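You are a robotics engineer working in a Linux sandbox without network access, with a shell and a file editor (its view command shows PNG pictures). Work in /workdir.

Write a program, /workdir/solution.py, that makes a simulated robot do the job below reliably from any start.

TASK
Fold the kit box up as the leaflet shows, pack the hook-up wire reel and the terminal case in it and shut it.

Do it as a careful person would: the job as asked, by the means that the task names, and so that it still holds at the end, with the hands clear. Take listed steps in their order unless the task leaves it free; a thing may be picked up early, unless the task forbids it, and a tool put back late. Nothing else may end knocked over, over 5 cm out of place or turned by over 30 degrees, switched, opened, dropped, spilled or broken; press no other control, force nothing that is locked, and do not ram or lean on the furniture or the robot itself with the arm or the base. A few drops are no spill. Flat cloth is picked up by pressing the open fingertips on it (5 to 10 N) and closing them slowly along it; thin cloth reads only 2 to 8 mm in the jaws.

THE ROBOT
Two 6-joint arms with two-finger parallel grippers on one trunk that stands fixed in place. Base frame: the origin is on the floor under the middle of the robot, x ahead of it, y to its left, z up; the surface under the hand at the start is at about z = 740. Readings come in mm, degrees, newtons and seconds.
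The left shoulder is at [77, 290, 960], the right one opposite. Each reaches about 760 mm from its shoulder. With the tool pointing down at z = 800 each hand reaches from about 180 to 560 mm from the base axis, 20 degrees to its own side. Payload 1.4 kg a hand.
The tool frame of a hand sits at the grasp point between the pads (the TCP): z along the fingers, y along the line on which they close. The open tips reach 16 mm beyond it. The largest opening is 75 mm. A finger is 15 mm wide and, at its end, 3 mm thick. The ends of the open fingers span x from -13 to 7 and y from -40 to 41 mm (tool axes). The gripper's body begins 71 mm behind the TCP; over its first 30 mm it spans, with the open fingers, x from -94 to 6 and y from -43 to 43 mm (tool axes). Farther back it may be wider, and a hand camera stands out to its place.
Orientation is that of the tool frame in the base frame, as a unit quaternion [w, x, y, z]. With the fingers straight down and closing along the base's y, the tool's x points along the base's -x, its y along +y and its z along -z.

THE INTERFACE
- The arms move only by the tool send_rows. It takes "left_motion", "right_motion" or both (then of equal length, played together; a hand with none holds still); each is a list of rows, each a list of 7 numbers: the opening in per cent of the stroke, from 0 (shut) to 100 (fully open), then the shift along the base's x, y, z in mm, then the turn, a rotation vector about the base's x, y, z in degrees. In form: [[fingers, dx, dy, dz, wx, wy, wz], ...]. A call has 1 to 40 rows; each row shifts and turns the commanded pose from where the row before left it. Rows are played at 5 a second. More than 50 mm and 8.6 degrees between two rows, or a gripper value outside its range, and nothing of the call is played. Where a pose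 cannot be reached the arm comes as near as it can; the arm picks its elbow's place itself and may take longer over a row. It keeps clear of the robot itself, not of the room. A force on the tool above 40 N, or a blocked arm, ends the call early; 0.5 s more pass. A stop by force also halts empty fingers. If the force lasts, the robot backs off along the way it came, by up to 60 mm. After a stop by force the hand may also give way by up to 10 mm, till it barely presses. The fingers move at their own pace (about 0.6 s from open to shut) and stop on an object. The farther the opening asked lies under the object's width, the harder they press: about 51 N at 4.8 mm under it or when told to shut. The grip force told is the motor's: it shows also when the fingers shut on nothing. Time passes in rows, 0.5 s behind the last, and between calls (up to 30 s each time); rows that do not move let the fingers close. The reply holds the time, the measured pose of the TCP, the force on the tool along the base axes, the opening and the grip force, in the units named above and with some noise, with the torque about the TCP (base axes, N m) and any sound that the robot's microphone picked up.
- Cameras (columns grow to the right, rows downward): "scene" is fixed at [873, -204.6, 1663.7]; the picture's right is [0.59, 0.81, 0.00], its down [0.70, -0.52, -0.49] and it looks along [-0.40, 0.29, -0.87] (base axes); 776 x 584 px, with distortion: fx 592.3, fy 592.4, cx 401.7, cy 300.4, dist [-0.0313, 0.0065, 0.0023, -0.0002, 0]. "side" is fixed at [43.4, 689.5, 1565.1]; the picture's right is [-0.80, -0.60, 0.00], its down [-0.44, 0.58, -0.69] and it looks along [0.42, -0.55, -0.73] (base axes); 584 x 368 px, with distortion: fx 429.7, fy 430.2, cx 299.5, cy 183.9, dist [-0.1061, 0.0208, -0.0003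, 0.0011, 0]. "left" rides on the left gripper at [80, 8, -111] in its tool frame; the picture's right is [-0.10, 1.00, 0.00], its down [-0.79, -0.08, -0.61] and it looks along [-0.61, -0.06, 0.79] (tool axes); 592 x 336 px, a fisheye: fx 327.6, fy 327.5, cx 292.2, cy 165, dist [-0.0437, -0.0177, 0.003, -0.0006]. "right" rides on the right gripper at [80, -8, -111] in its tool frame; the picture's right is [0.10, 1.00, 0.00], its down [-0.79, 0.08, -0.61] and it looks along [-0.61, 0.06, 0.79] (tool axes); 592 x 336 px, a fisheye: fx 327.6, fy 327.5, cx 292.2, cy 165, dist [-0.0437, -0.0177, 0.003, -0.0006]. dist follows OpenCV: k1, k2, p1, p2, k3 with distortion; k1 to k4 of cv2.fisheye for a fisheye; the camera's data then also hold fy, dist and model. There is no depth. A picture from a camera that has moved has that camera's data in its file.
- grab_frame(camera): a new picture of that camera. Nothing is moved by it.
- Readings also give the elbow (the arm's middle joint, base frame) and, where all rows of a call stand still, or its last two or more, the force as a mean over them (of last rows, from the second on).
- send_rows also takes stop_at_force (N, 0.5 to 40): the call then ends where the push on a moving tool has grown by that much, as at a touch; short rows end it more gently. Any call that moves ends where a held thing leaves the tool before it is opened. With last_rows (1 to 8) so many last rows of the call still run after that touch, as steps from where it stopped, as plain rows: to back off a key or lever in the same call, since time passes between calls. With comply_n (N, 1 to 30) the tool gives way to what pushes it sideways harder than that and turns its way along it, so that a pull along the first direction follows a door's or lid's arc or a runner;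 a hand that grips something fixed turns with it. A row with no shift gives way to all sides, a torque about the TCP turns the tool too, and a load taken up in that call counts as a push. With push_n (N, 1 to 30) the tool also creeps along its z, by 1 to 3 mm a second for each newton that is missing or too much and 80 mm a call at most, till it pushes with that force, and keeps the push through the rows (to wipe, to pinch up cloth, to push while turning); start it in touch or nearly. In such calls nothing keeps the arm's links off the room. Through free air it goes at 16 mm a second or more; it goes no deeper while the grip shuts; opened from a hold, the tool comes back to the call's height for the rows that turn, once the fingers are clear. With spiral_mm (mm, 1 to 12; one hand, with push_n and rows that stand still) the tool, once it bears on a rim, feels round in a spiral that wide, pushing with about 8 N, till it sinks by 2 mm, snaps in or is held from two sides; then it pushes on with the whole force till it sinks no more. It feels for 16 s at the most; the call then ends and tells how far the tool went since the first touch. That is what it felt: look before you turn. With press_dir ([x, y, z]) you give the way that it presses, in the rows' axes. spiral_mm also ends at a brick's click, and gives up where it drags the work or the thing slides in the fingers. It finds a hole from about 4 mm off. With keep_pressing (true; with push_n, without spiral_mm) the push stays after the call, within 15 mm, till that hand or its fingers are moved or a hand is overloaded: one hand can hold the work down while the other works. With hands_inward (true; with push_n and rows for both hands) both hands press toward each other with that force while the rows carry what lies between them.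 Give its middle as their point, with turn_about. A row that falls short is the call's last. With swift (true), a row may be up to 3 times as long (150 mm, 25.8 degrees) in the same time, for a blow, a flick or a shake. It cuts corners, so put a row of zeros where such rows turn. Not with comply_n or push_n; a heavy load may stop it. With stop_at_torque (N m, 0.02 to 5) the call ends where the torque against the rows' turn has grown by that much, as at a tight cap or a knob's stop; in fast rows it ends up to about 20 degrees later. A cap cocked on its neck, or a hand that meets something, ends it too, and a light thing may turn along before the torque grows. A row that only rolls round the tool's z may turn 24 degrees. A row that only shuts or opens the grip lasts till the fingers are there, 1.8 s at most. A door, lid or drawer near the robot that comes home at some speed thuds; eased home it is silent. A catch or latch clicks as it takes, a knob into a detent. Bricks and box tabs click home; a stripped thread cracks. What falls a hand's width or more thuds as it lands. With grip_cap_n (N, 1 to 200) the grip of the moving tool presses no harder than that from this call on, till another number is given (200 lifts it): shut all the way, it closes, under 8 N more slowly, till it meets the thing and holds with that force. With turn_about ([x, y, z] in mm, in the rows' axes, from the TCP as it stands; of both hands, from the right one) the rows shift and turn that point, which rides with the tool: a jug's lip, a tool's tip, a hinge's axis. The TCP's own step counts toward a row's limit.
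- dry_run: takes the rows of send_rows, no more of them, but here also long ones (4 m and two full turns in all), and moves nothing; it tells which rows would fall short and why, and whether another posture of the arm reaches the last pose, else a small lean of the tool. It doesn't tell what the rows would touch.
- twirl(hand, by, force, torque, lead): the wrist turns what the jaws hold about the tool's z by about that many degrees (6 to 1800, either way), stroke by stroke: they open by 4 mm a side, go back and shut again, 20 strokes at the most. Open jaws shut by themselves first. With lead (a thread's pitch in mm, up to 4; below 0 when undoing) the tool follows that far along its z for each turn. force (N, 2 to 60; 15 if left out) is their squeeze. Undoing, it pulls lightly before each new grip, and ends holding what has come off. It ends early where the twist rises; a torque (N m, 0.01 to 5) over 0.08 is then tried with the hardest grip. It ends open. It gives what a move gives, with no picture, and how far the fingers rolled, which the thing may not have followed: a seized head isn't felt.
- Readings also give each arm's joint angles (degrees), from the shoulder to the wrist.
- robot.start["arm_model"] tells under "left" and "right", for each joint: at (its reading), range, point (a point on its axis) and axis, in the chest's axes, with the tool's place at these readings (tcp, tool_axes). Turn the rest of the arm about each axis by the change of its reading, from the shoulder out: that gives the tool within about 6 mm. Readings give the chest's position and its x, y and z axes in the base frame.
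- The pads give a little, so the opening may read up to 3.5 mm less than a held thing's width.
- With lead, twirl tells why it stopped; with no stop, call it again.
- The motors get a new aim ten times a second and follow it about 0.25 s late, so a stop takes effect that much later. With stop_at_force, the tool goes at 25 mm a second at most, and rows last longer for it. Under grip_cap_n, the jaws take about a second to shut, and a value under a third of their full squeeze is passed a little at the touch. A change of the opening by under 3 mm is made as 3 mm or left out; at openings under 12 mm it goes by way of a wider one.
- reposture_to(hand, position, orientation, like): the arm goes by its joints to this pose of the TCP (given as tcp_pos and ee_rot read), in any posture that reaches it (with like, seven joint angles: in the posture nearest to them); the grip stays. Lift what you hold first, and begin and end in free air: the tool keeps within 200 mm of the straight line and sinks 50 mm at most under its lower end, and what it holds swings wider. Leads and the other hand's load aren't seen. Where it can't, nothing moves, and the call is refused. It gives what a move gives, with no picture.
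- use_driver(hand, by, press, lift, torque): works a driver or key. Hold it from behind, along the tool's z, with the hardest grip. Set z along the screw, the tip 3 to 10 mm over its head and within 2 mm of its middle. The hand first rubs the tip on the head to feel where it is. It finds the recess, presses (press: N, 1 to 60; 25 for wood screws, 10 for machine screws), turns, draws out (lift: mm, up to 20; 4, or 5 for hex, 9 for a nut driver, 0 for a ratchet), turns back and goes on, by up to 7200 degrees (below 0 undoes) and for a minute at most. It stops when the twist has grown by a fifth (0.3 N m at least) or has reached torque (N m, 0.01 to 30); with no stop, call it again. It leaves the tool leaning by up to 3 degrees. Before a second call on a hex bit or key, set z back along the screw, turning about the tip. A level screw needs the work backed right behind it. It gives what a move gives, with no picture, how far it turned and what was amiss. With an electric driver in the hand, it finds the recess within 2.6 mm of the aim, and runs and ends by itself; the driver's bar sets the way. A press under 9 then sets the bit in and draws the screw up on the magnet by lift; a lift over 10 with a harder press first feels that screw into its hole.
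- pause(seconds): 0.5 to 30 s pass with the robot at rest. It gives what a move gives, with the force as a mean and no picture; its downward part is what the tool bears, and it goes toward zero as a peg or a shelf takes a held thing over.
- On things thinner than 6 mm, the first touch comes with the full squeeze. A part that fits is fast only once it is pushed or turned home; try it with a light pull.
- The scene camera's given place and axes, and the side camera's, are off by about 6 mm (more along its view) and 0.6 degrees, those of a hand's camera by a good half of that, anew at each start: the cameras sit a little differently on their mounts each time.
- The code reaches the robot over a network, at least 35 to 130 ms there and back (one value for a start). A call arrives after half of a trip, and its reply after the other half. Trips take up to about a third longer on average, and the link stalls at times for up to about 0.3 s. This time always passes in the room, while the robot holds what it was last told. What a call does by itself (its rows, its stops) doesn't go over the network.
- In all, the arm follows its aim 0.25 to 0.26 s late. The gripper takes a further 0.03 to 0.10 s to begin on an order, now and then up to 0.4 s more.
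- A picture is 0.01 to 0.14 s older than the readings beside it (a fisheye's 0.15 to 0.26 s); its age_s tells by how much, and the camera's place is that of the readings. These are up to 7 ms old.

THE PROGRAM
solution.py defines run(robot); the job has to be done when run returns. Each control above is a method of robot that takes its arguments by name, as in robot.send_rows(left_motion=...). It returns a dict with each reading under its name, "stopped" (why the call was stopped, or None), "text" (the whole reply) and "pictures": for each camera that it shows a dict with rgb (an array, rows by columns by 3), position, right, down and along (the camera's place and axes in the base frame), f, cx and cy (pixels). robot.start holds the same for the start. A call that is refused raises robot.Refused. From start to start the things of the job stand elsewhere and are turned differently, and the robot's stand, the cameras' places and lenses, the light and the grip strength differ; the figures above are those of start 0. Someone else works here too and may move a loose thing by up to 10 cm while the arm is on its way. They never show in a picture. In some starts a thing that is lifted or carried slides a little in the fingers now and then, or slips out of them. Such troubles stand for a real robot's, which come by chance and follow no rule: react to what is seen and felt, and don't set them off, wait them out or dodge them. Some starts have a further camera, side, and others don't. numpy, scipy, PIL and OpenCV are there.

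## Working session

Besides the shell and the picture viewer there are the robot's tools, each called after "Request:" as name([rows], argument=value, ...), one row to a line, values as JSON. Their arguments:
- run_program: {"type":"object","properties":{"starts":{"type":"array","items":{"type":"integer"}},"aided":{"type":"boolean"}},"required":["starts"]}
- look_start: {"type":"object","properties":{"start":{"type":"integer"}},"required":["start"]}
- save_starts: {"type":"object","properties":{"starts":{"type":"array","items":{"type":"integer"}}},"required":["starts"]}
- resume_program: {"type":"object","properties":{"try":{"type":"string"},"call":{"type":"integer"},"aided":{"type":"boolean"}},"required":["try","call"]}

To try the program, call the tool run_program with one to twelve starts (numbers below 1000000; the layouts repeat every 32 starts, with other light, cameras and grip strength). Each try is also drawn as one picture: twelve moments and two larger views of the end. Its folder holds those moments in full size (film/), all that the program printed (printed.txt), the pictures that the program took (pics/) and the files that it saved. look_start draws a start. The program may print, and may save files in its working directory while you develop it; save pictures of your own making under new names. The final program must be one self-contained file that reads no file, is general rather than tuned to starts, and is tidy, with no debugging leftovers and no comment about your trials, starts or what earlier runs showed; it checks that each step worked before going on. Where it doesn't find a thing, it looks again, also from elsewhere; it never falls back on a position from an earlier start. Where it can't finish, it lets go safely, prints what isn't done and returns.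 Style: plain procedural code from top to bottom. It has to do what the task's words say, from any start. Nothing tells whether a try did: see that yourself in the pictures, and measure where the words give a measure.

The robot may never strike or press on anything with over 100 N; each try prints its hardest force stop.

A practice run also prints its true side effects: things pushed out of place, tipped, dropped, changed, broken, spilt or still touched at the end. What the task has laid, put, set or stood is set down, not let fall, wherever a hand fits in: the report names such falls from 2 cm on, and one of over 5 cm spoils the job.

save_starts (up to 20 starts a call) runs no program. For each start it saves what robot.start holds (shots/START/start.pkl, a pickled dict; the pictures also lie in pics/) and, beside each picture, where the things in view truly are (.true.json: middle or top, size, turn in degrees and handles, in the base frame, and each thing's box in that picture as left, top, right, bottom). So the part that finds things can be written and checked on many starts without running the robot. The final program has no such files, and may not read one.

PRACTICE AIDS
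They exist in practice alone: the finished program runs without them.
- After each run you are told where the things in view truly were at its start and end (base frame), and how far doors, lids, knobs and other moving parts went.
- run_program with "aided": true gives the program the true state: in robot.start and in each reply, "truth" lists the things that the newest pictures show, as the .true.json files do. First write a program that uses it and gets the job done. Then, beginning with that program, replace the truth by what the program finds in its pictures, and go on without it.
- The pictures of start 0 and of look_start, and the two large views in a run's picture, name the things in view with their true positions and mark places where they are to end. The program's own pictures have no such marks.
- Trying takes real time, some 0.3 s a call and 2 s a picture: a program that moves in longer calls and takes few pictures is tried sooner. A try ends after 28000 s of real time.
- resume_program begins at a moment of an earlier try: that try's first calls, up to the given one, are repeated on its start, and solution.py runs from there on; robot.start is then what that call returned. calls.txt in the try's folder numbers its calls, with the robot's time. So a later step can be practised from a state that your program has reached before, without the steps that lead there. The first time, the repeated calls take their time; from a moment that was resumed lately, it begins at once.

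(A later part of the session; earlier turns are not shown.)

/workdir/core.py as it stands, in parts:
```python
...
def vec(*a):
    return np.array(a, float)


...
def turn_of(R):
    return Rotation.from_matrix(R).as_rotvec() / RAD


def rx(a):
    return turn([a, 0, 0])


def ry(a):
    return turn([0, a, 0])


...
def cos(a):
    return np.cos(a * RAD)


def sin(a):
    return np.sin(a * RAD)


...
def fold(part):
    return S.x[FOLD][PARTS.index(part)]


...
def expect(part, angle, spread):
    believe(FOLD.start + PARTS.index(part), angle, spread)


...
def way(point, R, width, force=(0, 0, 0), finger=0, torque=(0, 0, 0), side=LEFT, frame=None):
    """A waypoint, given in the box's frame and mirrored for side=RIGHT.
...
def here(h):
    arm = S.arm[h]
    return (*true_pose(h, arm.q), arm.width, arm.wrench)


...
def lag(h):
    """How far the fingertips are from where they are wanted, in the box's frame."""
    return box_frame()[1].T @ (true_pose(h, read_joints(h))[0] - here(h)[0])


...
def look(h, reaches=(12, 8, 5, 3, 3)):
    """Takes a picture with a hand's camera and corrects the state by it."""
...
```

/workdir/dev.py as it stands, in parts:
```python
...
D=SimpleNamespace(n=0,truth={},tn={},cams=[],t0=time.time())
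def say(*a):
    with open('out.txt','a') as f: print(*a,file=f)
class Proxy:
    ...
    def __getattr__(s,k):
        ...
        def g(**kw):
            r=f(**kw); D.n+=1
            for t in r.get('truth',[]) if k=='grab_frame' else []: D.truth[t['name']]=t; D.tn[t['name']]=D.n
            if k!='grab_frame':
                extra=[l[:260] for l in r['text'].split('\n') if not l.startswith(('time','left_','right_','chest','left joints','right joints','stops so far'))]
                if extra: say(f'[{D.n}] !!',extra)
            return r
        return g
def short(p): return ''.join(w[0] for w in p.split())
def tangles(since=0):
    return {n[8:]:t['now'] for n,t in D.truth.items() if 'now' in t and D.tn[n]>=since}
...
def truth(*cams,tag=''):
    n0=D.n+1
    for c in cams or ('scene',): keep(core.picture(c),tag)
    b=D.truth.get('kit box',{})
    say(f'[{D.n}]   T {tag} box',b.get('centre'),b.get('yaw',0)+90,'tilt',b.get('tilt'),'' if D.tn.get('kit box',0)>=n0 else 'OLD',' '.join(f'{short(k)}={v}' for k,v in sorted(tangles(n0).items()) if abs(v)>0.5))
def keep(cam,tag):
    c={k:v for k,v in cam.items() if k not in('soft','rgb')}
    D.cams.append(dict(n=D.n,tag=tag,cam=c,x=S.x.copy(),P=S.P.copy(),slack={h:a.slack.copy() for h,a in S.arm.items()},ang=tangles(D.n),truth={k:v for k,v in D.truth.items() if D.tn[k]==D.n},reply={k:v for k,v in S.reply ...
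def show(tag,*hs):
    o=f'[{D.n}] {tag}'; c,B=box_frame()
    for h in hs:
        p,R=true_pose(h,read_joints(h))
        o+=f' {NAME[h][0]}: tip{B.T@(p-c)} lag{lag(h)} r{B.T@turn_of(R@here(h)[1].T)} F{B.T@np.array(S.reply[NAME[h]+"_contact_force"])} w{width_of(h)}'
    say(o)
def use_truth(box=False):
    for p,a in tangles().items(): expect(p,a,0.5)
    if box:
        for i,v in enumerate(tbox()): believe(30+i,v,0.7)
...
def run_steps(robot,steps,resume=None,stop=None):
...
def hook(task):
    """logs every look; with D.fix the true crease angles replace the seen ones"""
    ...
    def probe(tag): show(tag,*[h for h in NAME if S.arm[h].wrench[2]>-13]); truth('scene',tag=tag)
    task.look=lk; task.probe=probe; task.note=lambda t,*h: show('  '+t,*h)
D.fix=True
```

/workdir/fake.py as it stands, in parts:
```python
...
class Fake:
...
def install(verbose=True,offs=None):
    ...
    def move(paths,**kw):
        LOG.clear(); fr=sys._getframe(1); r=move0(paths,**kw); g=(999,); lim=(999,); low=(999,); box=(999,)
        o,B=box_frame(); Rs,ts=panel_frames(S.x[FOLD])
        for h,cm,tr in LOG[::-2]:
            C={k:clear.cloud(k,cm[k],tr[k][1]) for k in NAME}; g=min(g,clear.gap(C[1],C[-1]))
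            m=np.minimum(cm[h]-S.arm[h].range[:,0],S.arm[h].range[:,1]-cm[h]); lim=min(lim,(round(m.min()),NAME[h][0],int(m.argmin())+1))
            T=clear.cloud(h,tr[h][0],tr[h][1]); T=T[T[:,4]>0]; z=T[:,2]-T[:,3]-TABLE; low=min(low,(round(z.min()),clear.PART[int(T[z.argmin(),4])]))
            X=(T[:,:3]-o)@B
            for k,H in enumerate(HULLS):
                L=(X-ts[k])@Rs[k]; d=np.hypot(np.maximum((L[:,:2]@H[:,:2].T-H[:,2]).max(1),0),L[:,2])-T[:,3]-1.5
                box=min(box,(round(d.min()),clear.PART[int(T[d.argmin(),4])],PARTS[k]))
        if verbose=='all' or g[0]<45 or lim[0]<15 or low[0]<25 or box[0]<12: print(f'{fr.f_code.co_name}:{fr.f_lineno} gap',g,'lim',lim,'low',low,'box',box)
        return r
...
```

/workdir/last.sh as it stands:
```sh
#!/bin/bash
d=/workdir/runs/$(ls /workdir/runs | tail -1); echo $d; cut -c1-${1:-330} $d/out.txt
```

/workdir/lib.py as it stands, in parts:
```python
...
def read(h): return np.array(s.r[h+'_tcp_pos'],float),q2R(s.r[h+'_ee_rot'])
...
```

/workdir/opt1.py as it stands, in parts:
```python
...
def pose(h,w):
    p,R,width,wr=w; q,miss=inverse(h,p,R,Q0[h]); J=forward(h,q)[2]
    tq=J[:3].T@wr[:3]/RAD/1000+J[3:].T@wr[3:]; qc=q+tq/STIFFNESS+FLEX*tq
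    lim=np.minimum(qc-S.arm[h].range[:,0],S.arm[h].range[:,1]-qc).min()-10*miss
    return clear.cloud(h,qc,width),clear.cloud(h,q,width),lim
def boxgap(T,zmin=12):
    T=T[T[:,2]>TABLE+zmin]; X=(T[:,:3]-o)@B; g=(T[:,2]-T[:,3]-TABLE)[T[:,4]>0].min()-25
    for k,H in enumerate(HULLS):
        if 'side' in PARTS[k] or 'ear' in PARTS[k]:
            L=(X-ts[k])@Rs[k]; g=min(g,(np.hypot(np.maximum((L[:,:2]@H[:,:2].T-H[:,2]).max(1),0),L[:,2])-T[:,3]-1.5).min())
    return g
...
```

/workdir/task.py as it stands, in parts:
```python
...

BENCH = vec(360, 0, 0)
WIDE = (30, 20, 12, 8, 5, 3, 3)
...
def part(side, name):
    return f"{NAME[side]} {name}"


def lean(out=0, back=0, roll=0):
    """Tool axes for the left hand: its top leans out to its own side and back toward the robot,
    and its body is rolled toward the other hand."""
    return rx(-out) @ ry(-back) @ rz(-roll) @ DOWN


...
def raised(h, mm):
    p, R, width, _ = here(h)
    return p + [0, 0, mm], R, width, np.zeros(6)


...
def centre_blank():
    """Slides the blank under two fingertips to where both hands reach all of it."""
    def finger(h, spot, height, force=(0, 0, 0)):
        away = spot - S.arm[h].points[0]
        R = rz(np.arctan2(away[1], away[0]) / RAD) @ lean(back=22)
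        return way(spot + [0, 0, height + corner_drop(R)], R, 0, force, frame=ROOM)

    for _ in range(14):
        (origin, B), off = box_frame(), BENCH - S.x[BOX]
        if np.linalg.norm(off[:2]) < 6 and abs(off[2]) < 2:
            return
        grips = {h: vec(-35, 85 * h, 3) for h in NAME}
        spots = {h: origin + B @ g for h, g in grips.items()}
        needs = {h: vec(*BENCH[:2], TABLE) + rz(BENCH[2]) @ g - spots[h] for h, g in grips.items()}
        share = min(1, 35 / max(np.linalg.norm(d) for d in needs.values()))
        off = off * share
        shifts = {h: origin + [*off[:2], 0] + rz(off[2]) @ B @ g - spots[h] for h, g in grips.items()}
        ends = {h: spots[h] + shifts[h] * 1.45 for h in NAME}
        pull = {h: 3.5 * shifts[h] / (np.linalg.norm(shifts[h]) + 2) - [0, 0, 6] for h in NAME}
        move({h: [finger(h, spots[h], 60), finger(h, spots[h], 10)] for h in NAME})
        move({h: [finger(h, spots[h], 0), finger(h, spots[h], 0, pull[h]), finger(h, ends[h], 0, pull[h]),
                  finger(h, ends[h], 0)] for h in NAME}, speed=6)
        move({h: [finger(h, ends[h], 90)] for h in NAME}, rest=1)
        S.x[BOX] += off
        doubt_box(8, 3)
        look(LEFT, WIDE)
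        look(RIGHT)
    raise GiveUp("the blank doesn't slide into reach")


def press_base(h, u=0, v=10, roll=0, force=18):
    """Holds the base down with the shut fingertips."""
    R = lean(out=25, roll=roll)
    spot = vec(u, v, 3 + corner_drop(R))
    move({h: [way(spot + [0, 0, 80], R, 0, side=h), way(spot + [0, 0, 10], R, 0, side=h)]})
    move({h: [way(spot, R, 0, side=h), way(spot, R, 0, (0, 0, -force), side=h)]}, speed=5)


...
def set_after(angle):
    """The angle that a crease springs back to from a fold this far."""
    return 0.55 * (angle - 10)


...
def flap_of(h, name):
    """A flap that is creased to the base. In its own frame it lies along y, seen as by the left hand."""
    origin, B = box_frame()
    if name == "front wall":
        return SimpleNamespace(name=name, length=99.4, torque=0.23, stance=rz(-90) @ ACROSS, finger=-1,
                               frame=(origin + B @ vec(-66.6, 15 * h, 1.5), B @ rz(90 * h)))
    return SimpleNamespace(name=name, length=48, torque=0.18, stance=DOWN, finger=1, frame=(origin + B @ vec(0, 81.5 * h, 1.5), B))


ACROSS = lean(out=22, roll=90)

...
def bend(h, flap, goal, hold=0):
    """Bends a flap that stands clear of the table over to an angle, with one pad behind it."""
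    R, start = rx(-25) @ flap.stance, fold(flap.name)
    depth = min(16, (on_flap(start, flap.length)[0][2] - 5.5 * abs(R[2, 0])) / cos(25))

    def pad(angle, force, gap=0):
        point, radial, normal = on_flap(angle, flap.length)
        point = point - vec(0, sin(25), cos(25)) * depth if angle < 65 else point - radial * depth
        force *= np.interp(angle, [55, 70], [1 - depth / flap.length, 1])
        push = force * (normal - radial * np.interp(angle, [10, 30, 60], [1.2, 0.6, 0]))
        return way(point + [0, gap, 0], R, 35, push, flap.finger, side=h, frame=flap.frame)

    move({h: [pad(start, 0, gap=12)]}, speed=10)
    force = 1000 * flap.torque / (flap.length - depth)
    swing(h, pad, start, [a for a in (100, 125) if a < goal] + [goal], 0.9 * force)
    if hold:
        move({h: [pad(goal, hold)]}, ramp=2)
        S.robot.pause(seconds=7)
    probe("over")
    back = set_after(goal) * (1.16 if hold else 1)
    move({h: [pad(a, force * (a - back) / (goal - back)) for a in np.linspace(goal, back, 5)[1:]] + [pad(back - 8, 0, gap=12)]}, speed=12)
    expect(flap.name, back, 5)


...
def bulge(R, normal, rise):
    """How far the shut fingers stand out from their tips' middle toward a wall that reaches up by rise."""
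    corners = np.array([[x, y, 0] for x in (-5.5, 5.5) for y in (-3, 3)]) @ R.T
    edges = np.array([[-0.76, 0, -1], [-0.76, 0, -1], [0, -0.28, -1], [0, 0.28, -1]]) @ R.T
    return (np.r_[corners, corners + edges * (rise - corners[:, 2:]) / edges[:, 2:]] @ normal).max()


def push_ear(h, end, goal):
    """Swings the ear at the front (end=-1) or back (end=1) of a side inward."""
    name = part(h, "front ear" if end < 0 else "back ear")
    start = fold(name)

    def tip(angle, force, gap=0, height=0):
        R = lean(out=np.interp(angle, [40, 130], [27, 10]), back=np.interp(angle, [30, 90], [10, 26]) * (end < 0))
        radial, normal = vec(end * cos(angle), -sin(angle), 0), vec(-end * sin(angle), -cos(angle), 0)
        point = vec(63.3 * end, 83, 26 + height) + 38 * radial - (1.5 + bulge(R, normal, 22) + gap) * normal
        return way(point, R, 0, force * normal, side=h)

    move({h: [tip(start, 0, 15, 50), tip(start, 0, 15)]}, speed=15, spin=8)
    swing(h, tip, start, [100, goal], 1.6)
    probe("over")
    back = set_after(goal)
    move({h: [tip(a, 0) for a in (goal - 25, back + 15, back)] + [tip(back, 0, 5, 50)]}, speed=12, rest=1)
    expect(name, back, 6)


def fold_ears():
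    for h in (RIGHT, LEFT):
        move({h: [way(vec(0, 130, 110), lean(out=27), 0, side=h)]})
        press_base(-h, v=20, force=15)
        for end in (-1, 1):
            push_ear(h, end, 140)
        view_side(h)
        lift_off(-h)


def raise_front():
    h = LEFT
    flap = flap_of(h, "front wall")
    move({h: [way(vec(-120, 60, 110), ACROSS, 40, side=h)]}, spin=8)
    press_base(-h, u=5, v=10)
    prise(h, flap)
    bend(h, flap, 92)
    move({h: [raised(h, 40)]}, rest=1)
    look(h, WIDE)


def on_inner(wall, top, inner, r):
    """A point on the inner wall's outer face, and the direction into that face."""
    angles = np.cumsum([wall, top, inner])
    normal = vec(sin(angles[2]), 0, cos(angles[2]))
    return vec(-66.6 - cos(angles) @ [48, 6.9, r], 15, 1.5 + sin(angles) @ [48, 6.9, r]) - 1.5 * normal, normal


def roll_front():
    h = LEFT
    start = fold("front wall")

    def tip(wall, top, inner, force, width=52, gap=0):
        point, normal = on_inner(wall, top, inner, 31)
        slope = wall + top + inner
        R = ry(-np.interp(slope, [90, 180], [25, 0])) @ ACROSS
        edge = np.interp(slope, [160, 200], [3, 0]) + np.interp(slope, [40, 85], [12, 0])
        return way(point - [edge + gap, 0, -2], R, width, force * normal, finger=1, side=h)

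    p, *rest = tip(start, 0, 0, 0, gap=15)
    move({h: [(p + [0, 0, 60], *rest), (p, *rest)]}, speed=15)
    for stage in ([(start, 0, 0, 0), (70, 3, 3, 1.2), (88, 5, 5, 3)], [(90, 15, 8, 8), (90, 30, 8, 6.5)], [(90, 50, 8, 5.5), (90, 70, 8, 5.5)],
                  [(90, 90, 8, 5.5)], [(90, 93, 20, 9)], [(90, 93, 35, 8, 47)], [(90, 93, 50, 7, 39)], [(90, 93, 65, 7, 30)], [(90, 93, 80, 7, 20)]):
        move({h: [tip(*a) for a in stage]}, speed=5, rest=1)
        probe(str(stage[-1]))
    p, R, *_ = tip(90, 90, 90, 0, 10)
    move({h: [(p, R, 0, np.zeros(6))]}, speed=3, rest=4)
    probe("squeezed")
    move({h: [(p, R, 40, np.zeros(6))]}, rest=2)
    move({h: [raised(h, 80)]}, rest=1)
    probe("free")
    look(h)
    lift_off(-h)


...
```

```bash
cd /workdir
python3 - <<'E'
import json,glob,collections,numpy as np
np.set_printoptions(precision=0,suppress=True,linewidth=200)
G=collections.defaultdict(dict)
for f in glob.glob('shots/*/pics/*.true.json'):
    for t in json.load(open(f))['things']:
        if not t['name'].startswith('kit box '): G[t['name']][int(f.split('/')[1])]=t
for k,v in G.items():
    c=np.array([t.get('centre',t.get('top')) for t in v.values()]); print(k,len(v),c.min(0),c.max(0),next(iter(v.values())).get('size'),sorted(round(t.get('yaw',0)) for t in v.values())[::8])
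s=open('fake.py').read()
s=s.replace("box=(999,)\n","box=(999,); plat=(999,)\n").replace("            m=np.minimum(","            c=C[h]; d=np.hypot(np.maximum(c[:,0]-150,0),np.maximum(c[:,2]-850,0))-c[:,3]+20*(c[:,4]>=2); plat=min(plat,(round(d.min()),clear.PART[int(c[d.argmin(),4])]))\n            m=np.minimum(")
s=s.replace("or box[0]<12:","or box[0]<10 or plat[0]<50:").replace("'box',box)","'box',box,'plat',plat)")
open('fake.py','w').write(s)
s=open('task.py').read()
s=s.replace("BENCH = vec(360, 0, 0)","BENCH = vec(428, 0, 0)")
s=s.replace("torque=0.23,","torque=0.23, tilt=15,").replace("torque=0.18,","torque=0.18, tilt=25,")
s=s.replace("rx(-25) @ flap.stance","rx(-flap.tilt) @ flap.stance").replace("/ cos(25))","/ cos(flap.tilt))")
s=s.replace("point - vec(0, sin(25), cos(25)) * depth if angle < 65","point - vec(0, sin(flap.tilt), cos(flap.tilt)) * depth if angle < 90 - flap.tilt")
s=s.replace("back=np.interp(angle, [30, 90], [10, 26]) * (end < 0)","back=np.interp(angle, [30, 90], [10, 26] if end < 0 else [15, 0])")
s=s.replace('''    move({h: [raised(h, 80)]}, rest=1)
    probe("free")
    look(h)
''','''    move({h: [raised(h, 45), way(vec(-70, 70, 110), ACROSS, 40, side=h)]}, rest=1)
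    probe("free")
    look(h)
''')
open('task.py','w').write(s)
s=open('dev.py').read()
s=s.replace("                if extra: say(f'[{D.n}] !!',extra)\n","                if extra: say(f'[{D.n}] !!',extra)\n                if 'out of reach' in r['text'] and D.strict: raise RuntimeError('short')\n")
s=s.replace("D.fix=True","D.fix=True; D.strict=True; D.said={}")
a=s.index("    say(f'[{D.n}]   T"); b=s.index("def keep")
s=s[:a]+'''    T={short(k):v for k,v in sorted(tangles(n0).items())}; T['box']=(*b.get('centre'),b.get('yaw',0)+90,b.get('tilt'))
    say(f'      T',' '.join(f'{k}={v}' for k,v in T.items() if np.abs(np.subtract(v,D.said.get(k,0))).max()>0.7)); D.said.update({k:v for k,v in T.items() if np.abs(np.subtract(v,D.said.get(k,0))).max()>0.7})
'''+s[b:]
s=s.replace("lag{lag(h)} r{B.T@turn_of(R@here(h)[1].T)} F","lag{lag(h)} F")
open('dev.py','w').write(s)
E
python3 fake.py survey fold_sides fold_ears raise_front roll_front
```

```text
kit box 32 [ 322. -133.  741.] [489. 162. 741.] [163.0, 133.0, 3.0] [-124, -109, -103, -74]
hook-up wire reel 32 [ 287. -334.  749.] [452. -76. 749.] [52.0, 52.0, 18.0] [-128, -103, -92, -78]
terminal case 32 [292. 158. 749.] [441. 383. 749.] [58.0, 40.0, 18.0] [-122, -104, -88, -77]
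orange workshop t-shirt 5 [ 559. -489.  776.] [ 659. -388.  776.] None [0]
yellow plug 2 [377. 632. 746.] [427. 634. 746.] [12.0, 12.0, 50.0] [-90]
yellow patch lead 2 [270. 608. 742.] [320. 658. 742.] None [0]
black plug 1 [307. 696. 746.] [307. 696. 746.] [12.0, 12.0, 50.0] [-90]
survey:39 gap (213, 'w5', 'body') lim (14, 'l', 4) low (235, 'body') box (232, 'body', 'base') plat (161, 'finger')
survey:39 gap (206, 'finger', 'finger') lim (14, 'r', 4) low (235, 'body') box (232, 'body', 'base') plat (161, 'finger')
bend:169 gap (38, 'finger', 'body') lim (56, 'l', 4) low (89, 'body') box (61, 'body', 'left side') plat (186, 'cam')
bend:169 gap (34, 'body', 'finger') lim (56, 'r', 4) low (89, 'body') box (61, 'body', 'right side') plat (186, 'cam')
bend:165 gap (73, 'body', 'cam') lim (40, 'l', 3) low (74, 'body') box (62, 'body', 'inner wall') plat (45, 'body')
swing:143 gap (39, 'body', 'w4') lim (43, 'l', 3) low (82, 'body') box (66, 'body', 'inner wall') plat (67, 'body')
roll_front:262 gap (95, 'finger', 'cam') lim (34, 'l', 3) low (105, 'body') box (75, 'body', 'inner wall') plat (16, 'body')
roll_front:265 gap (66, 'body', 'fore') lim (35, 'l', 3) low (105, 'body') box (63, 'body', 'inner wall') plat (26, 'body')
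roll_front:265 gap (43, 'body', 'w4') lim (51, 'l', 3) low (137, 'body') box (63, 'body', 'inner wall') plat (138, 'body')
roll_front:265 gap (32, 'body', 'w4') lim (59, 'l', 4) low (128, 'cam') box (67, 'body', 'inner wall') plat (164, 'body')
roll_front:265 gap (34, 'body', 'w4') lim (54, 'l', 4) low (116, 'cam') box (64, 'body', 'inner wall') plat (160, 'finger')
roll_front:265 gap (40, 'w5', 'w4') lim (52, 'l', 4) low (107, 'cam') box (55, 'body', 'inner wall') plat (125, 'finger')
roll_front:265 gap (40, 'w5', 'w4') lim (52, 'l', 4) low (101, 'cam') box (48, 'body', 'inner wall') plat (120, 'finger')
roll_front:265 gap (39, 'w5', 'w4') lim (54, 'l', 4) low (95, 'cam') box (43, 'body', 'inner wall') plat (123, 'finger')
roll_front:265 gap (40, 'w5', 'w4') lim (54, 'l', 4) low (91, 'cam') box (38, 'body', 'inner wall') plat (122, 'body')
roll_front:265 gap (41, 'w5', 'w4') lim (55, 'l', 4) low (89, 'cam') box (35, 'body', 'inner wall') plat (121, 'body')
roll_front:268 gap (27, 'body', 'w4') lim (63, 'l', 4) low (88, 'cam') box (39, 'body', 'inner wall') plat (173, 'body')
roll_front:270 gap (27, 'body', 'w4') lim (63, 'l', 4) low (88, 'cam') box (39, 'body', 'inner wall') plat (173, 'finger')
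roll_front:271 gap (17, 'body', 'w4') lim (47, 'l', 4) low (111, 'cam') box (56, 'body', 'inner wall') plat (173, 'finger')
lift_off:86 gap (43, 'body', 'body') lim (40, 'r', 4) low (62, 'body') box (11, 'body', 'right side') plat (172, 'cam')
```

```bash
cd /workdir && python3 - <<'E'
s=open('task.py').read()
s=s.replace("ACROSS = lean(out=22, roll=90)","ACROSS = lean(out=27, roll=90)").replace("vec(-66.6, 15 * h, 1.5)","vec(-66.6, 20 * h, 1.5)").replace("[48, 6.9, r], 15, 1.5","[48, 6.9, r], 22, 1.5")
s=s.replace("np.interp(slope, [90, 180], [25, 0])","np.interp(slope, [50, 90, 180], [17, 22, 3])")
s=s.replace("p, *rest = tip(start, 0, 0, 0, gap=15)","p, *rest = tip(start, 0, 0, 0, 14, gap=8)").replace("[(start, 0, 0, 0), (70, 3, 3, 1.2), (88, 5, 5, 3)], [(90, 15, 8, 8), (90, 30, 8, 6.5)]","[(start, 0, 0, 0, 14), (70, 3, 3, 1.2, 14), (88, 5, 5, 3, 26)], [(90, 15, 8, 8, 38), (90, 30, 8, 6.5)]")
s=s.replace("press_base(-h, u=5, v=10)","press_base(-h, u=12, v=14, force=20)")
s=s.replace('''move({h: [raised(h, 45), way(vec(-70, 70, 110), ACROSS, 40, side=h)]}, rest=1)''','''move({h: [way(vec(-64, 45, 65), ACROSS, 40, side=h), way(vec(-70, 70, 110), ACROSS, 40, side=h)]}, rest=1)''')
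open('task.py','w').write(s)
E
python3 fake.py  raise_front roll_front
cat > solution.py <<'E'
import sys; sys.path.insert(0,'/workdir')
from dev import *
import task
hook(task)
def seed(): use_truth(True)
def run(robot):
    run_steps(robot,[seed,task.survey,task.centre_blank,task.fold_sides,task.fold_ears,task.raise_front,task.roll_front],resume=('017_start0','survey'))
E
```

```text
bend:165 gap (95, 'body', 'cam') lim (34, 'l', 3) low (66, 'cam') box (58, 'body', 'inner wall') plat (45, 'body')
```

Request:
resume_program(try="017_start0", call=16, aided=true)

```text
start 0: the program ran to its end; ended at 104 s after 70 calls; force stops 0; side effects: none; picture: runs/023_start0/film.png
truly, at the start (base frame, mm): kit box middle [400.0, -46.0, 741.0], turned -103.0 degrees; hook-up wire reel middle [387.0, -248.0, 749.0], turned -128.0 degrees; kit box inside top [401.0, -46.0, 743.0], turned -103.0 degrees; terminal case middle [378.0, 189.0, 749.0], turned -97.0 degrees; kit box right front ear middle [287.0, -129.0, 741.0], turned to -0.0 degrees (shut 90.0, open 0.0); kit box left front ear middle [333.0, 77.0, 741.0], turned to -0.0 degrees (shut 90.0, open 0.0); kit box right side middle [377.0, -149.0, 741.0], turned to -0.0 degrees (shut 90.0, open 0.0); kit box front wall middle [311.0, -26.0, 741.0], turned to -0.0 degrees (shut 90.0, open 0.0); kit box wall top middle [284.0, -20.0, 741.0], turned to -0.0 degrees (shut 90.0, open 0.0); kit box inner wall middle [258.0, -14.0, 741.0], turned to 0.0 degrees (shut 90.0, open 0.0); kit box left side middle [423.0, 57.0, 741.0], turned to -0.0 degrees (shut 90.0, open 0.0); kit box right back ear middle [465.0, -169.0, 741.0], turned to 0.0 degrees (shut 90.0, open 0.0); kit box back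 wall middle [488.0, -66.0, 741.0], turned to -0.0 degrees (shut 90.0, open 0.0); kit box left back ear middle [511.0, 37.0, 741.0], turned to 0.0 degrees (shut 90.0, open 0.0); kit box right lid wing middle [554.0, -178.0, 741.0], turned to 0.0 degrees (shut 90.0, open 0.0); kit box lid middle [572.0, -84.0, 741.0], turned to -0.0 degrees (shut 90.0, open 0.0)
truly, at the end (base frame, mm): kit box middle [426.0, -5.0, 742.0], turned -93.0 degrees; hook-up wire reel middle [387.0, -248.0, 749.0], turned -128.0 degrees; kit box inside top [428.0, -5.0, 743.0], turned -93.0 degrees; terminal case middle [378.0, 189.0, 749.0], turned -97.0 degrees; kit box right side middle [420.0, -110.0, 741.0], turned to -0.0 degrees (shut 90.0, open 0.0); kit box left side middle [432.0, 101.0, 741.0], turned to -0.0 degrees (shut 90.0, open 0.0); kit box left front ear middle [339.0, 106.0, 742.0], turned to 0.1 degrees (shut 90.0, open 0.0); kit box right front ear middle [328.0, -105.0, 742.0], turned to 0.1 degrees (shut 90.0, open 0.0); kit box front wall middle [335.0, 0.0, 742.0], turned to 0.0 degrees (shut 90.0, open 0.0); kit box wall top middle [308.0, 2.0, 742.0], turned to -0.0 degrees (shut 90.0, open 0.0); kit box right back ear middle [510.0, -115.0, 742.0], turned to 0.3 degrees (shut 90.0, open 0.0); kit box left back ear middle [522.0, 95.0, 742.0], turned to 0.3 degrees (shut 90.0, open 0.0); kit box inner wall middle [281.0, 3.0, 742.0], turned to -0.0 degrees (shut 90.0, open 0.0); kit box back wall middle [517.0, -10.0, 742.0], turned to 0.0 degrees (shut 90.0, open 0.0); kit box right lid wing middle [600.0, -110.0, 742.0], turned to 0.1 degrees (shut 90.0, open 0.0); kit box left lid wing middle [610.0, 80.0, 742.0], turned to 0.1 degrees (shut 90.0, open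 0.0)
truly, parts that move: kit box right front ear turns from 90 (shut) to 0 (open) degrees: -0 at the start, -0 to 0.1 on the way, 0.1 at the end; kit box left front ear turns from 90 (shut) to 0 (open) degrees: -0 at the start, -0 to 0.1 on the way, 0.1 at the end; kit box right side turns from 90 (shut) to 0 (open) degrees: -0 at the start, -0 to -0 on the way, -0 at the end; kit box front wall turns from 90 (shut) to 0 (open) degrees: -0 at the start, -0 to 0.1 on the way, 0 at the end; kit box wall top turns from 90 (shut) to 0 (open) degrees: -0 at the start, -0 to -0 on the way, -0 at the end; kit box inner wall turns from 90 (shut) to 0 (open) degrees: 0 at the start, 0 to 0 on the way, -0 at the end; kit box left side turns from 90 (shut) to 0 (open) degrees: -0 at the start, -0 to -0 on the way, -0 at the end; kit box right back ear turns from 90 (shut) to 0 (open) degrees: 0 at the start, 0 to 0.3 on the way, 0.3 at the end
```

```bash
cd /workdir && ./last.sh 170
```

```text
/workdir/runs/023_start0
[20]   look l 321/364 box [413.4 -26.8  -9.1] err [ 1.4  1.2 -0.1] 
[21]   look r 290/340 box [413.1 -28.1  -9.1] err [ 1.1 -0.1 -0.1] 
[25]   look l 319/365 box [427.   -5.   -3.7] err [2.  1.  0.3] 
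[26]   look r 302/344 box [426.4  -6.   -3.8] err [1.4 0.  0.2] 
[30]   look l 317/363 box [426.4  -4.9  -3.5] err [1.4 1.1 0.5] 
[31]   look r 306/357 box [426.   -5.3  -3.5] err [1.  0.7 0.5] 
[35]   look l 317/363 box [425.9  -5.4  -3.5] err [-0.1  0.6  0.5] 
[36]   look r 305/356 box [426.2  -5.7  -3.4] err [0.2 0.3 0.6] 
[40]   look l 319/363 box [426.8  -4.8  -3.4] err [0.8 1.2 0.6] 
[41]   look r 306/358 box [426.6  -5.3  -3.4] err [0.6 0.7 0.6] 
[45]   look l 317/363 box [426.2  -5.6  -3.4] err [ 0.2  0.4 -0.4] 
[46]   look r 310/357 box [426.4  -5.6  -3.4] err [ 0.4  0.4 -0.4] 
[50]   look l 317/363 box [427.   -5.   -3.2] err [ 1.  -0.  -0.2] 
[51]   look r 308/358 box [426.8  -5.1  -3.2] err [ 0.8 -0.1 -0.2] 
[55]   look l 316/363 box [426.8  -5.   -3.2] err [ 0.8  0.  -0.2] 
[56]   look r 307/358 box [426.7  -5.1  -3.2] err [ 0.7 -0.1 -0.2] 
[60]   look l 318/363 box [426.8  -4.5  -3.1] err [ 0.8  0.5 -0.1] 
[61]   look r 307/358 box [426.7  -4.8  -3.1] err [ 0.7  0.2 -0.1] 
[65]   look l 317/363 box [426.7  -4.8  -3.1] err [ 0.7  0.2 -0.1] 
[66]   look r 308/358 box [426.6  -5.   -3.1] err [ 0.6 -0.  -0.1] 
[70]   look l 315/363 box [426.5  -4.9  -3.1] err [ 0.5  0.1 -0.1] 
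[71]   look r 308/358 box [426.7  -5.   -3.1] err [ 0.7 -0.  -0.1] 
[75]   look l 316/363 box [426.8  -4.5  -3. ] err [ 0.8  0.5 -0. ] 
[76]   look r 309/358 box [426.8  -4.7  -3.1] err [ 0.8  0.3 -0.1] 
[80]   look l 314/363 box [426.6  -5.1  -3.1] err [ 0.6 -0.1 -0.1] 
[81]   look r 306/359 box [426.8  -4.9  -3.1] err [ 0.8  0.1 -0.1] 
[85]   look l 316/363 box [427.1  -4.6  -3. ] err [1.1 0.4 0. ] 
[86]   look r 307/358 box [426.8  -4.7  -3. ] err [ 0.8  0.3 -0. ] 
Traceback (most recent call last):
  File "/workdir/dev.py", line 61, in run_steps
    f(); checkpoint(f.__name__)
    ~^^
  File "/workdir/task.py", line 73, in centre_blank
    raise GiveUp("the blank doesn't slide into reach")
core.GiveUp: the blank doesn't slide into reach
```

```bash
cd /workdir && python3 - <<'E'
s=open('task.py').read()
s=s.replace("np.linalg.norm(off[:2]) < 6 and abs(off[2]) < 2","np.linalg.norm(off[:2]) < 7 and abs(off[2]) < 4")
s=s.replace("spots[h] + shifts[h] * 1.45","spots[h] + shifts[h] * (1.25 + 8 / (np.linalg.norm(shifts[h]) + 2))")
open('task.py','w').write(s)
E
```

```text
(no output)
```

Request:
resume_program(try="017_start0", call=16, aided=true)

```text
start 0: the program ran to its end; ended at 237 s after 110 calls; force stops 0; side effects: kb is still touched; kb right back ear is still touched; picture: runs/024_start0/film.png
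truly, at the start (base frame, mm): kit box middle [400.0, -46.0, 741.0], turned -103.0 degrees; hook-up wire reel middle [387.0, -248.0, 749.0], turned -128.0 degrees; kit box inside top [401.0, -46.0, 743.0], turned -103.0 degrees; terminal case middle [378.0, 189.0, 749.0], turned -97.0 degrees; kit box right front ear middle [287.0, -129.0, 741.0], turned to -0.0 degrees (shut 90.0, open 0.0); kit box left front ear middle [333.0, 77.0, 741.0], turned to -0.0 degrees (shut 90.0, open 0.0); kit box right side middle [377.0, -149.0, 741.0], turned to -0.0 degrees (shut 90.0, open 0.0); kit box front wall middle [311.0, -26.0, 741.0], turned to -0.0 degrees (shut 90.0, open 0.0); kit box wall top middle [284.0, -20.0, 741.0], turned to -0.0 degrees (shut 90.0, open 0.0); kit box inner wall middle [258.0, -14.0, 741.0], turned to 0.0 degrees (shut 90.0, open 0.0); kit box left side middle [423.0, 57.0, 741.0], turned to -0.0 degrees (shut 90.0, open 0.0); kit box right back ear middle [465.0, -169.0, 741.0], turned to 0.0 degrees (shut 90.0, open 0.0); kit box back wall middle [488.0, -66.0, 741.0], turned to -0.0 degrees (shut 90.0, open 0.0); kit box left back ear middle [511.0, 37.0, 741.0], turned to 0.0 degrees (shut 90.0, open 0.0); kit box right lid wing middle [554.0, -178.0, 741.0], turned to 0.0 degrees (shut 90.0, open 0.0); kit box lid middle [572.0, -84.0, 741.0], turned to -0.0 degrees (shut 90.0, open 0.0)
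truly, at the end (base frame, mm): kit box middle [426.0, -3.0, 741.0], turned -94.0 degrees; hook-up wire reel middle [387.0, -248.0, 749.0], turned -128.0 degrees; kit box inside top [428.0, -3.0, 743.0], turned -94.0 degrees; terminal case middle [378.0, 189.0, 749.0], turned -97.0 degrees; kit box inner wall middle [282.0, 6.0, 742.0], turned to -0.2 degrees (shut 90.0, open 0.0); kit box right side middle [421.0, -86.0, 766.0], turned to 86.7 degrees (shut 90.0, open 0.0); kit box right back ear middle [501.0, -68.0, 767.0], turned to 56.7 degrees (shut 90.0, open 0.0); kit box back wall middle [517.0, -9.0, 741.0], turned to 0.1 degrees (shut 90.0, open 0.0); kit box wall top middle [308.0, 4.0, 742.0], turned to -0.1 degrees (shut 90.0, open 0.0); kit box left side middle [432.0, 80.0, 766.0], turned to 84.7 degrees (shut 90.0, open 0.0); kit box front wall middle [336.0, 2.0, 742.0], turned to 0.1 degrees (shut 90.0, open 0.0); kit box left front ear middle [340.0, 80.0, 766.0], turned to 12.5 degrees (shut 90.0, open 0.0); kit box right front ear middle [329.0, -78.0, 766.0], turned to 4.0 degrees (shut 90.0, open 0.0); kit box left back ear middle [521.0, 71.0, 766.0], turned to 7.8 degrees (shut 90.0, open 0.0); kit box lid middle [602.0, -14.0, 742.0], turned to -0.1 degrees (shut 90.0, open 0.0); kit box right lid wing middle [599.0, -109.0, 742.0], turned to 0.1 degrees (shut 90.0, open 0.0)
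truly, parts that move: kit box right front ear turns from 90 (shut) to 0 (open) degrees: -0 at the start, -26.2 to 19.7 on the way, 4 at the end; kit box left front ear turns from 90 (shut) to 0 (open) degrees: -0 at the start, -20 to 28 on the way, 12.5 at the end; kit box right side turns from 90 (shut) to 0 (open) degrees: -0 at the start, -0 to 145.6 on the way, 86.7 at the end; kit box front wall turns from 90 (shut) to 0 (open) degrees: -0 at the start, -0.1 to 0.1 on the way, 0.1 at the end; kit box wall top turns from 90 (shut) to 0 (open) degrees: -0 at the start, -0.1 to 0.5 on the way, -0.1 at the end; kit box inner wall turns from 90 (shut) to 0 (open) degrees: 0 at the start, -0.2 to 0.2 on the way, -0.2 at the end; kit box left side turns from 90 (shut) to 0 (open) degrees: -0 at the start, -0 to 143.3 on the way, 84.7 at the end; kit box right back ear turns from 90 (shut) to 0 (open) degrees: 0 at the start, -26.2 to 148.5 on the way, 56.7 at the end
```

```bash
cd /workdir && ./last.sh 150
```

```text
/workdir/runs/024_start0
[20]   look l 318/365 box [414.  -26.2  -8.6] err [2.  1.8 0.4] 
[21]   look r 289/341 box [413.2 -27.7  -8.8] err [1.2 0.3 0.2] 
[25]   look l 317/366 box [427.2  -3.8  -3.1] err [ 0.2  0.2 -0.1] 
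[26]   look r 301/345 box [427.5  -4.3  -3. ] err [ 0.5 -0.3 -0. ] 
== checkpoint centre_blank call 26 t=39.3 cpu=1
[31]   look l 210/322 box [426.9  -4.4  -3. ] err [-0.1 -0.4  0. ] 
[32] prised l: tip[ -2.2 103.4  27.2] lag[-2.8  0.4 -1.9] F[-0.8 11.7  1.4] w41.5
      T ls=28.6 box=(427.0, -4.0, 741.0, -3.0, 0)
[36]   look l 211/330 box [426.9  -4.4  -3. ] err [-0.1 -0.4 -0. ] ls=10~1/9.9
[38]   swing 70 force 4.0 trail 2.7 l: tip[ 0.8 84.7 48.4] lag[0.2 3.5 1.7] F[-0.9  3.7 -0.8] w34.7
[38] over l: tip[ 0.8 84.7 48.4] lag[0.2 3.5 1.7] F[-0.9  3.7 -0.8] w34.7
      T ls=65.8
[41]   look l 179/314 box [426.8  -4.5  -3.1] err [-0.2 -0.5 -0.1] ls=31~0/31.2
[43]   swing 100 force 5.1 trail -3.4 l: tip[-0.7 58.3 41.1] lag[-1.4 -3.6  0.4] F[-1.5  4.8  1.7] w34.7
[44]   swing 125 force 4.7 trail -2.9 l: tip[-0.5 45.8 35.2] lag[-1.1 -3.1 -0.8] F[-2.7  3.5  1.9] w34.4
[45]   swing 142 force 4.4 trail 2.6 l: tip[-0.4 42.4 32.5] lag[-1.   0.8  2.7] F[-1.4  3.7  5.3] w34.4
[47] over l: tip[-0.8 40.8 30.4] lag[-1.4 -0.9  0.6] F[-1.6  7.3  8.6] w34.7
      T lbe=-19.9 lfe=-20.0 ls=143.3 box=(427.0, -5.0, 741.0, -3.0, 0)
[51]   look l 293/414 box [427.7  -3.9  -3.3] err [ 0.7  1.1 -0.3] ls=88~0/84.6 lfe=0~0/-7.1 lbe=0~0/-7.0
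[57]   look r 165/314 box [426.8  -4.1  -3.1] err [-0.2  0.9 -0.1] 
[58] prised r: tip[  -4.  -105.    25.9] lag[-4.6 -2.4 -3.2] F[  1.2 -10.7   0.1] w40.9
      T lbe=-7.0 lfe=-7.0 ls=84.6 rs=26.0 box=(427.0, -4.0, 741.0, -3.0, 0)
[62]   look r 165/321 box [427.   -3.9  -3.1] err [ 0.   0.1 -0.1] rs=9~1/8.8
[64]   swing 70 force 3.9 trail 1.6 r: tip[ -1.4 -83.1  48. ] lag[-1.7 -1.9  0.6] F[-1.1 -2.9 -1. ] w34.1
[64] over r: tip[ -1.4 -83.1  48. ] lag[-1.7 -1.9  0.6] F[-1.1 -2.9 -1. ] w34.1
      T rs=67.3
[67]   look r 127/316 box [427.1  -3.8  -3.1] err [ 0.1  0.2 -0.1] rs=32~0/31.9
[69]   swing 100 force 5.1 trail -4.9 r: tip[ -1.7 -56.5  41.1] lag[-2.1  5.1  0.4] F[-1.3 -5.1 -0.1] w34.1
[70]   swing 125 force 4.6 trail -4.4 r: tip[ -1.2 -44.4  34.3] lag[-1.6  4.2 -1.7] F[-0.9 -3.2  1.8] w34.1
[71]   swing 142 force 4.1 trail 3.7 r: tip[ -1.1 -42.8  33.4] lag[-1.5 -1.4  3.6] F[-0.5 -3.2  5.2] w33.8
[73] over r: tip[ -1.7 -41.5  31.5] lag[-2.1 -0.   1.8] F[-1.3 -8.6 10. ] w34.1
      T rbe=-26.2 rfe=-26.2 rs=145.6
[77]   look r 244/414 box [428.   -5.6  -2.8] err [ 1.  -1.6  0.2] rs=88~1/85.9 rfe=1~0/-10.7 rbe=0~0/-10.7
== checkpoint fold_sides call 78 t=134.6 cpu=3
[83]   swing 100 force 1.6 trail 10.8 r: tip[-84.8 -72.6  10. ] lag[-16.1 -29.1 -16. ] F[-2.6 -5.4  0.8] w0.0
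[84]   swing 140 force 2.7 trail -14.2 r: tip[-55.6 -78.6  13. ] lag[-13.3 -29.7 -13. ] F[-2.7 -3.1  0.8] w0.0
[84] over r: tip[-55.6 -78.6  13. ] lag[-13.3 -29.7 -13. ] F[-2.7 -3.1  0.8] w0.0
      T rbe=-10.7 rfe=4.9 rs=100.5
[88]   swing 100 force 1.6 trail 4.1 r: tip[ 71.5 -49.6  25.8] lag[ 5.1 -5.7 -0.2] F[ 5.  -0.6  0.4] w0.0
[89]   swing 140 force 2.0 trail -9.0 r: tip[ 41.  -55.7  21. ] lag[-3.2 -9.1 -5. ] F[2.4 0.9 0.1] w0.0
[89] over r: tip[ 41.  -55.7  21. ] lag[-3.2 -9.1 -5. ] F[2.4 0.9 0.1] w0.0
      T rbe=148.5 rfe=4.1 rs=76.5 box=(426.0, -3.0, 741.0, -3.0, 0)
[93]   look r 211/360 box [426.6  -4.1  -3.1] err [ 0.6 -1.1 -0.1] rs=86~0/74.8 rfe=72~6/4.1 rbe=72~6/76.3
[99]   swing 100 force 1.6 trail 17.9 l: tip[-91.8  71.6  13.7] lag[-23.1  28.2 -12.3] F[-6.5  5.7  3.2] w0.0
[99] over l: tip[-91.8  71.6  13.7] lag[-23.1  28.2 -12.3] F[-6.5  5.7  3.2] w0.0
      T lfe=28.0 ls=94.3 rbe=67.4 rs=80.3
[103]   swing 100 force 1.6 trail 11.1 l: tip[83.  73.8 25.4] lag[16.6 29.9 -0.6] F[ 2.2  4.9 -0.5] w0.0
[104]   swing 140 force 2.7 trail -7.0 l: tip[68.  75.8 23.3] lag[23.8 29.1 -2.7] F[ 7.4  1.9 -0.7] w0.0
[104] over l: tip[68.  75.8 23.3] lag[23.8 29.1 -2.7] F[ 7.4  1.9 -0.7] w0.0
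      T lbe=9.7 lfe=12.8 ls=98.2 rbe=66.1
[108]   look l 227/352 box [426.9  -3.3  -3.3] err [ 0.9  0.7 -0.3] rs=75~0/81.1 lfe=72~6/12.5 lbe=72~6/7.8 rbe=76~0/65.4
== checkpoint fold_ears call 109 t=205.4 cpu=4
[114]   look l 131/220 box [425.9  -3.5  -3.3] err [-0.1 -0.5 -0.3] ls=86~0/84.7 rs=81~0/85.7 rbe=65~0/58.5
[115] prised l: tip[-82.6  11.2  82.6] lag[47.4 -9.3 23. ] F[-1.   0.8 -0.6] w40.3
      T lbe=7.8 ls=84.7 rbe=57.7 rs=86.1 box=(426.0, -3.0, 741.0, -4.0, 0)
[119]   look l 149/206 box [425.8  -3.7  -3.2] err [-0.2 -0.7  0.8] ls=86~0/84.7 rbe=58~0/57.4 fw=0~0/0.1
[121]   swing 92 force 2.0 trail -12.6 l: tip[-33.7  19.8 114.8] lag[12.8 -0.8  5.6] F[-1.9 -0.1 -0.8] w34.1
[121] over l: tip[-33.7  19.8 114.8] lag[12.8 -0.8  5.6] F[-1.9 -0.1 -0.8] w34.1
      T rbe=56.9
[125]   look l 92/187 box [426.1  -3.7  -3.2] err [ 0.1 -0.7  0.8] fw=47~0/0.1
== checkpoint raise_front call 125 t=234.3 cpu=5
[126] !! ["left hand out of reach, approached as far as the arm can: row 8 (row 8: the arm would meet the robot's body; short by 6.0 mm and 0.0 degree
Traceback (most recent call last):
  File "/workdir/dev.py", line 61, in run_steps
    f(); checkpoint(f.__name__)
    ~^^
  File "/workdir/task.py", line 262, in roll_front
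    move({h: [(p + [0, 0, 60], *rest), (p, *rest)]}, speed=15)
    ~~~~^^^^^^^^^^^^^^^^^^^^^^^^^^^^^^^^^^^^^^^^^^^^^^^^^^^^^^
  File "/workdir/core.py", line 316, in move
    S.reply = S.robot.send_rows(**{NAME[h] + "_motion": r[first:first + 40] for h, r in rows.items()}, **options)
              ~~~~~~~~~~~~~~~~~^^^^^^^^^^^^^^^^^^^^^^^^^^^^^^^^^^^^^^^^^^^^^^^^^^^^^^^^^^^^^^^^^^^^^^^^^^^^^^^^^^
  File "/workdir/dev.py", line 20, in g
    if 'out of reach' in r['text'] and D.strict: raise RuntimeError('short')
                                                 ^^^^^^^^^^^^^^^^^^^^^^^^^^^
RuntimeError: short
```

```bash
cd /workdir && python3 - <<'E'
s=open('task.py').read()
a=s.index('def push_ear'); b=s.index('def fold_ears')
s=s[:a]+'''def push_ear(h, end, goal):
    """Swings the ear at the front (end=-1) or back (end=1) of a side inward.

    The finger begins low on the ear, where it doesn't tip the side over."""
    name = part(h, "front ear" if end < 0 else "back ear")
    start = fold(name)

    def tip(angle, force, gap=0, height=0):
        R = lean(out=np.interp(angle, [40, 130], [30, 10]), back=np.interp(angle, [20, 80], [12, 33] if end < 0 else [15, 0]))
        radial, normal = vec(end * cos(angle), -sin(angle), 0), vec(-end * sin(angle), -cos(angle), 0)
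        z = np.interp(angle, [0, 30, 100], [9, 12, 20])
        point = vec(63.3 * end, 82, z + height) + 45 * radial - (1.5 + bulge(R, normal, 45 - z) + gap) * normal
        return way(point, R, 0, force * (normal + radial * np.interp(angle, [90, 120], [0, 0.6])), side=h)

    move({h: [tip(start, 0, 15, 60), tip(start, 0, 15, 10), tip(start, 0, 10)]}, speed=15, spin=8)
    for a, f in ((10, 2.2), (25, 2), (45, 1.4), (70, 1.3), (90, 1.3), (110, 1.3), (goal, 1.3)):
        move({h: [tip(a, f)]}, speed=7, rest=1)
        probe(str(a))
    back = set_after(goal)
    for a in (goal - 25, back + 15, back):
        move({h: [tip(a, 0)]}, speed=12, rest=1)
        probe(str(a))
    move({h: [tip(back, 0, 5, 60)]}, speed=12, rest=1)
    probe("free")
    expect(name, back, 6)


'''+s[b:]
s=s.replace("push_ear(h, end, 140)","push_ear(h, end, 132)")
open('task.py','w').write(s)
E
cat > opt2.py <<'E'
from opt1 import *
from task import ACROSS
W=[pose(1,w) for w in (way(vec(-166,20,0),ry(-8)@ACROSS,40,(7,0,0),-1),way(vec(-66,20,85),ry(-15)@ACROSS,35,(3,0,0),-1),
   way(vec(-55,22,88),ry(-20)@ACROSS,38,(8,0,-2),1),way(vec(-33,22,70),ry(-10)@ACROSS,50,(3,0,-5),1),way(vec(-27,22,50),ry(-3)@ACROSS,50,(0,0,-9),1),way(vec(-64,22,20),ry(-3)@ACROSS,10))]
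E=[pose(1,w) for w in (way(vec(-68,35,20),lean(17,33),0,(1,0,0)),way(vec(-36,45,20),lean(10,33),0,(1,0,0)),way(vec(68,35,20),lean(17,0),0,(-1,0,0)),way(vec(36,45,20),lean(10,0),0,(-1,0,0)))]
for name,W,us in (('front',W,(0,15)),('ears',E,(-10,5))):
    res=[]
    for out in (15,20,25,30):
     for back in (-8,0,10):
      for roll in (0,20,40,60):
       for v in (5,18,30):
        for u in us:
         C,T,lim=pose(-1,way(vec(u,v,6),lean(out,back,roll),0,(0,0,-18),side=-1)); bg=boxgap(T)
         if lim>10 and bg>10: res.append((min(clear.gap(w[0],C) for w in W),out,back,roll,u,v,round(lim),round(bg)))
    print(name)
    for r in sorted(res)[::-1][:8]: print('  ',r)
E
python3 opt2.py
```

```text
front
   ((65, 'body', 'fore'), 20, -8, 0, 0, 30, 41, 11)
   ((63, 'body', 'w4'), 25, 0, 0, 0, 30, 55, 11)
   ((62, 'finger', 'body'), 30, 10, 0, 15, 18, 63, 12)
   ((62, 'body', 'w4'), 30, 0, 0, 0, 18, 58, 12)
   ((61, 'body', 'fore'), 25, -8, 20, 15, 18, 39, 12)
   ((60, 'finger', 'body'), 30, 10, 0, 0, 18, 66, 12)
   ((60, 'body', 'w4'), 25, 0, 0, 15, 18, 52, 12)
   ((60, 'body', 'w4'), 20, 0, 0, 15, 30, 48, 12)
ears
   ((85, 'body', 'w5'), 30, 10, 0, 5, 18, 65, 12)
   ((85, 'body', 'w5'), 30, 10, 0, -10, 18, 67, 12)
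   ((79, 'body', 'w5'), 30, 0, 0, 5, 18, 58, 13)
   ((79, 'body', 'w5'), 30, 0, 0, -10, 18, 60, 12)
   ((76, 'body', 'w5'), 25, 0, 0, 5, 30, 54, 11)
   ((75, 'body', 'w5'), 25, 0, 0, -10, 30, 57, 11)
   ((72, 'body', 'w5'), 30, 10, 20, -10, 18, 68, 12)
   ((71, 'body', 'w5'), 30, 10, 20, 5, 18, 66, 12)
```

```bash
cd /workdir && python3 - <<'E'
s=open('task.py').read()
s=s.replace('''def press_base(h, u=0, v=10, roll=0, force=18):''','''def press_base(h, force=18):''').replace('''    R = lean(out=25, roll=roll)
    spot = vec(u, v, 3''','''    R = lean(out=28, back=10)
    spot = vec(3, 16, 3''').replace("press_base(-h, v=20, force=15)","press_base(-h, force=14)").replace("press_base(-h, u=12, v=14, force=20)","press_base(-h, force=20)")
open('task.py','w').write(s)
E
python3 fake.py fold_ears
sed -i "s/resume=.*/resume=('024_start0','fold_sides'),stop='fold_ears')/" solution.py
```

```text
(no output)
```

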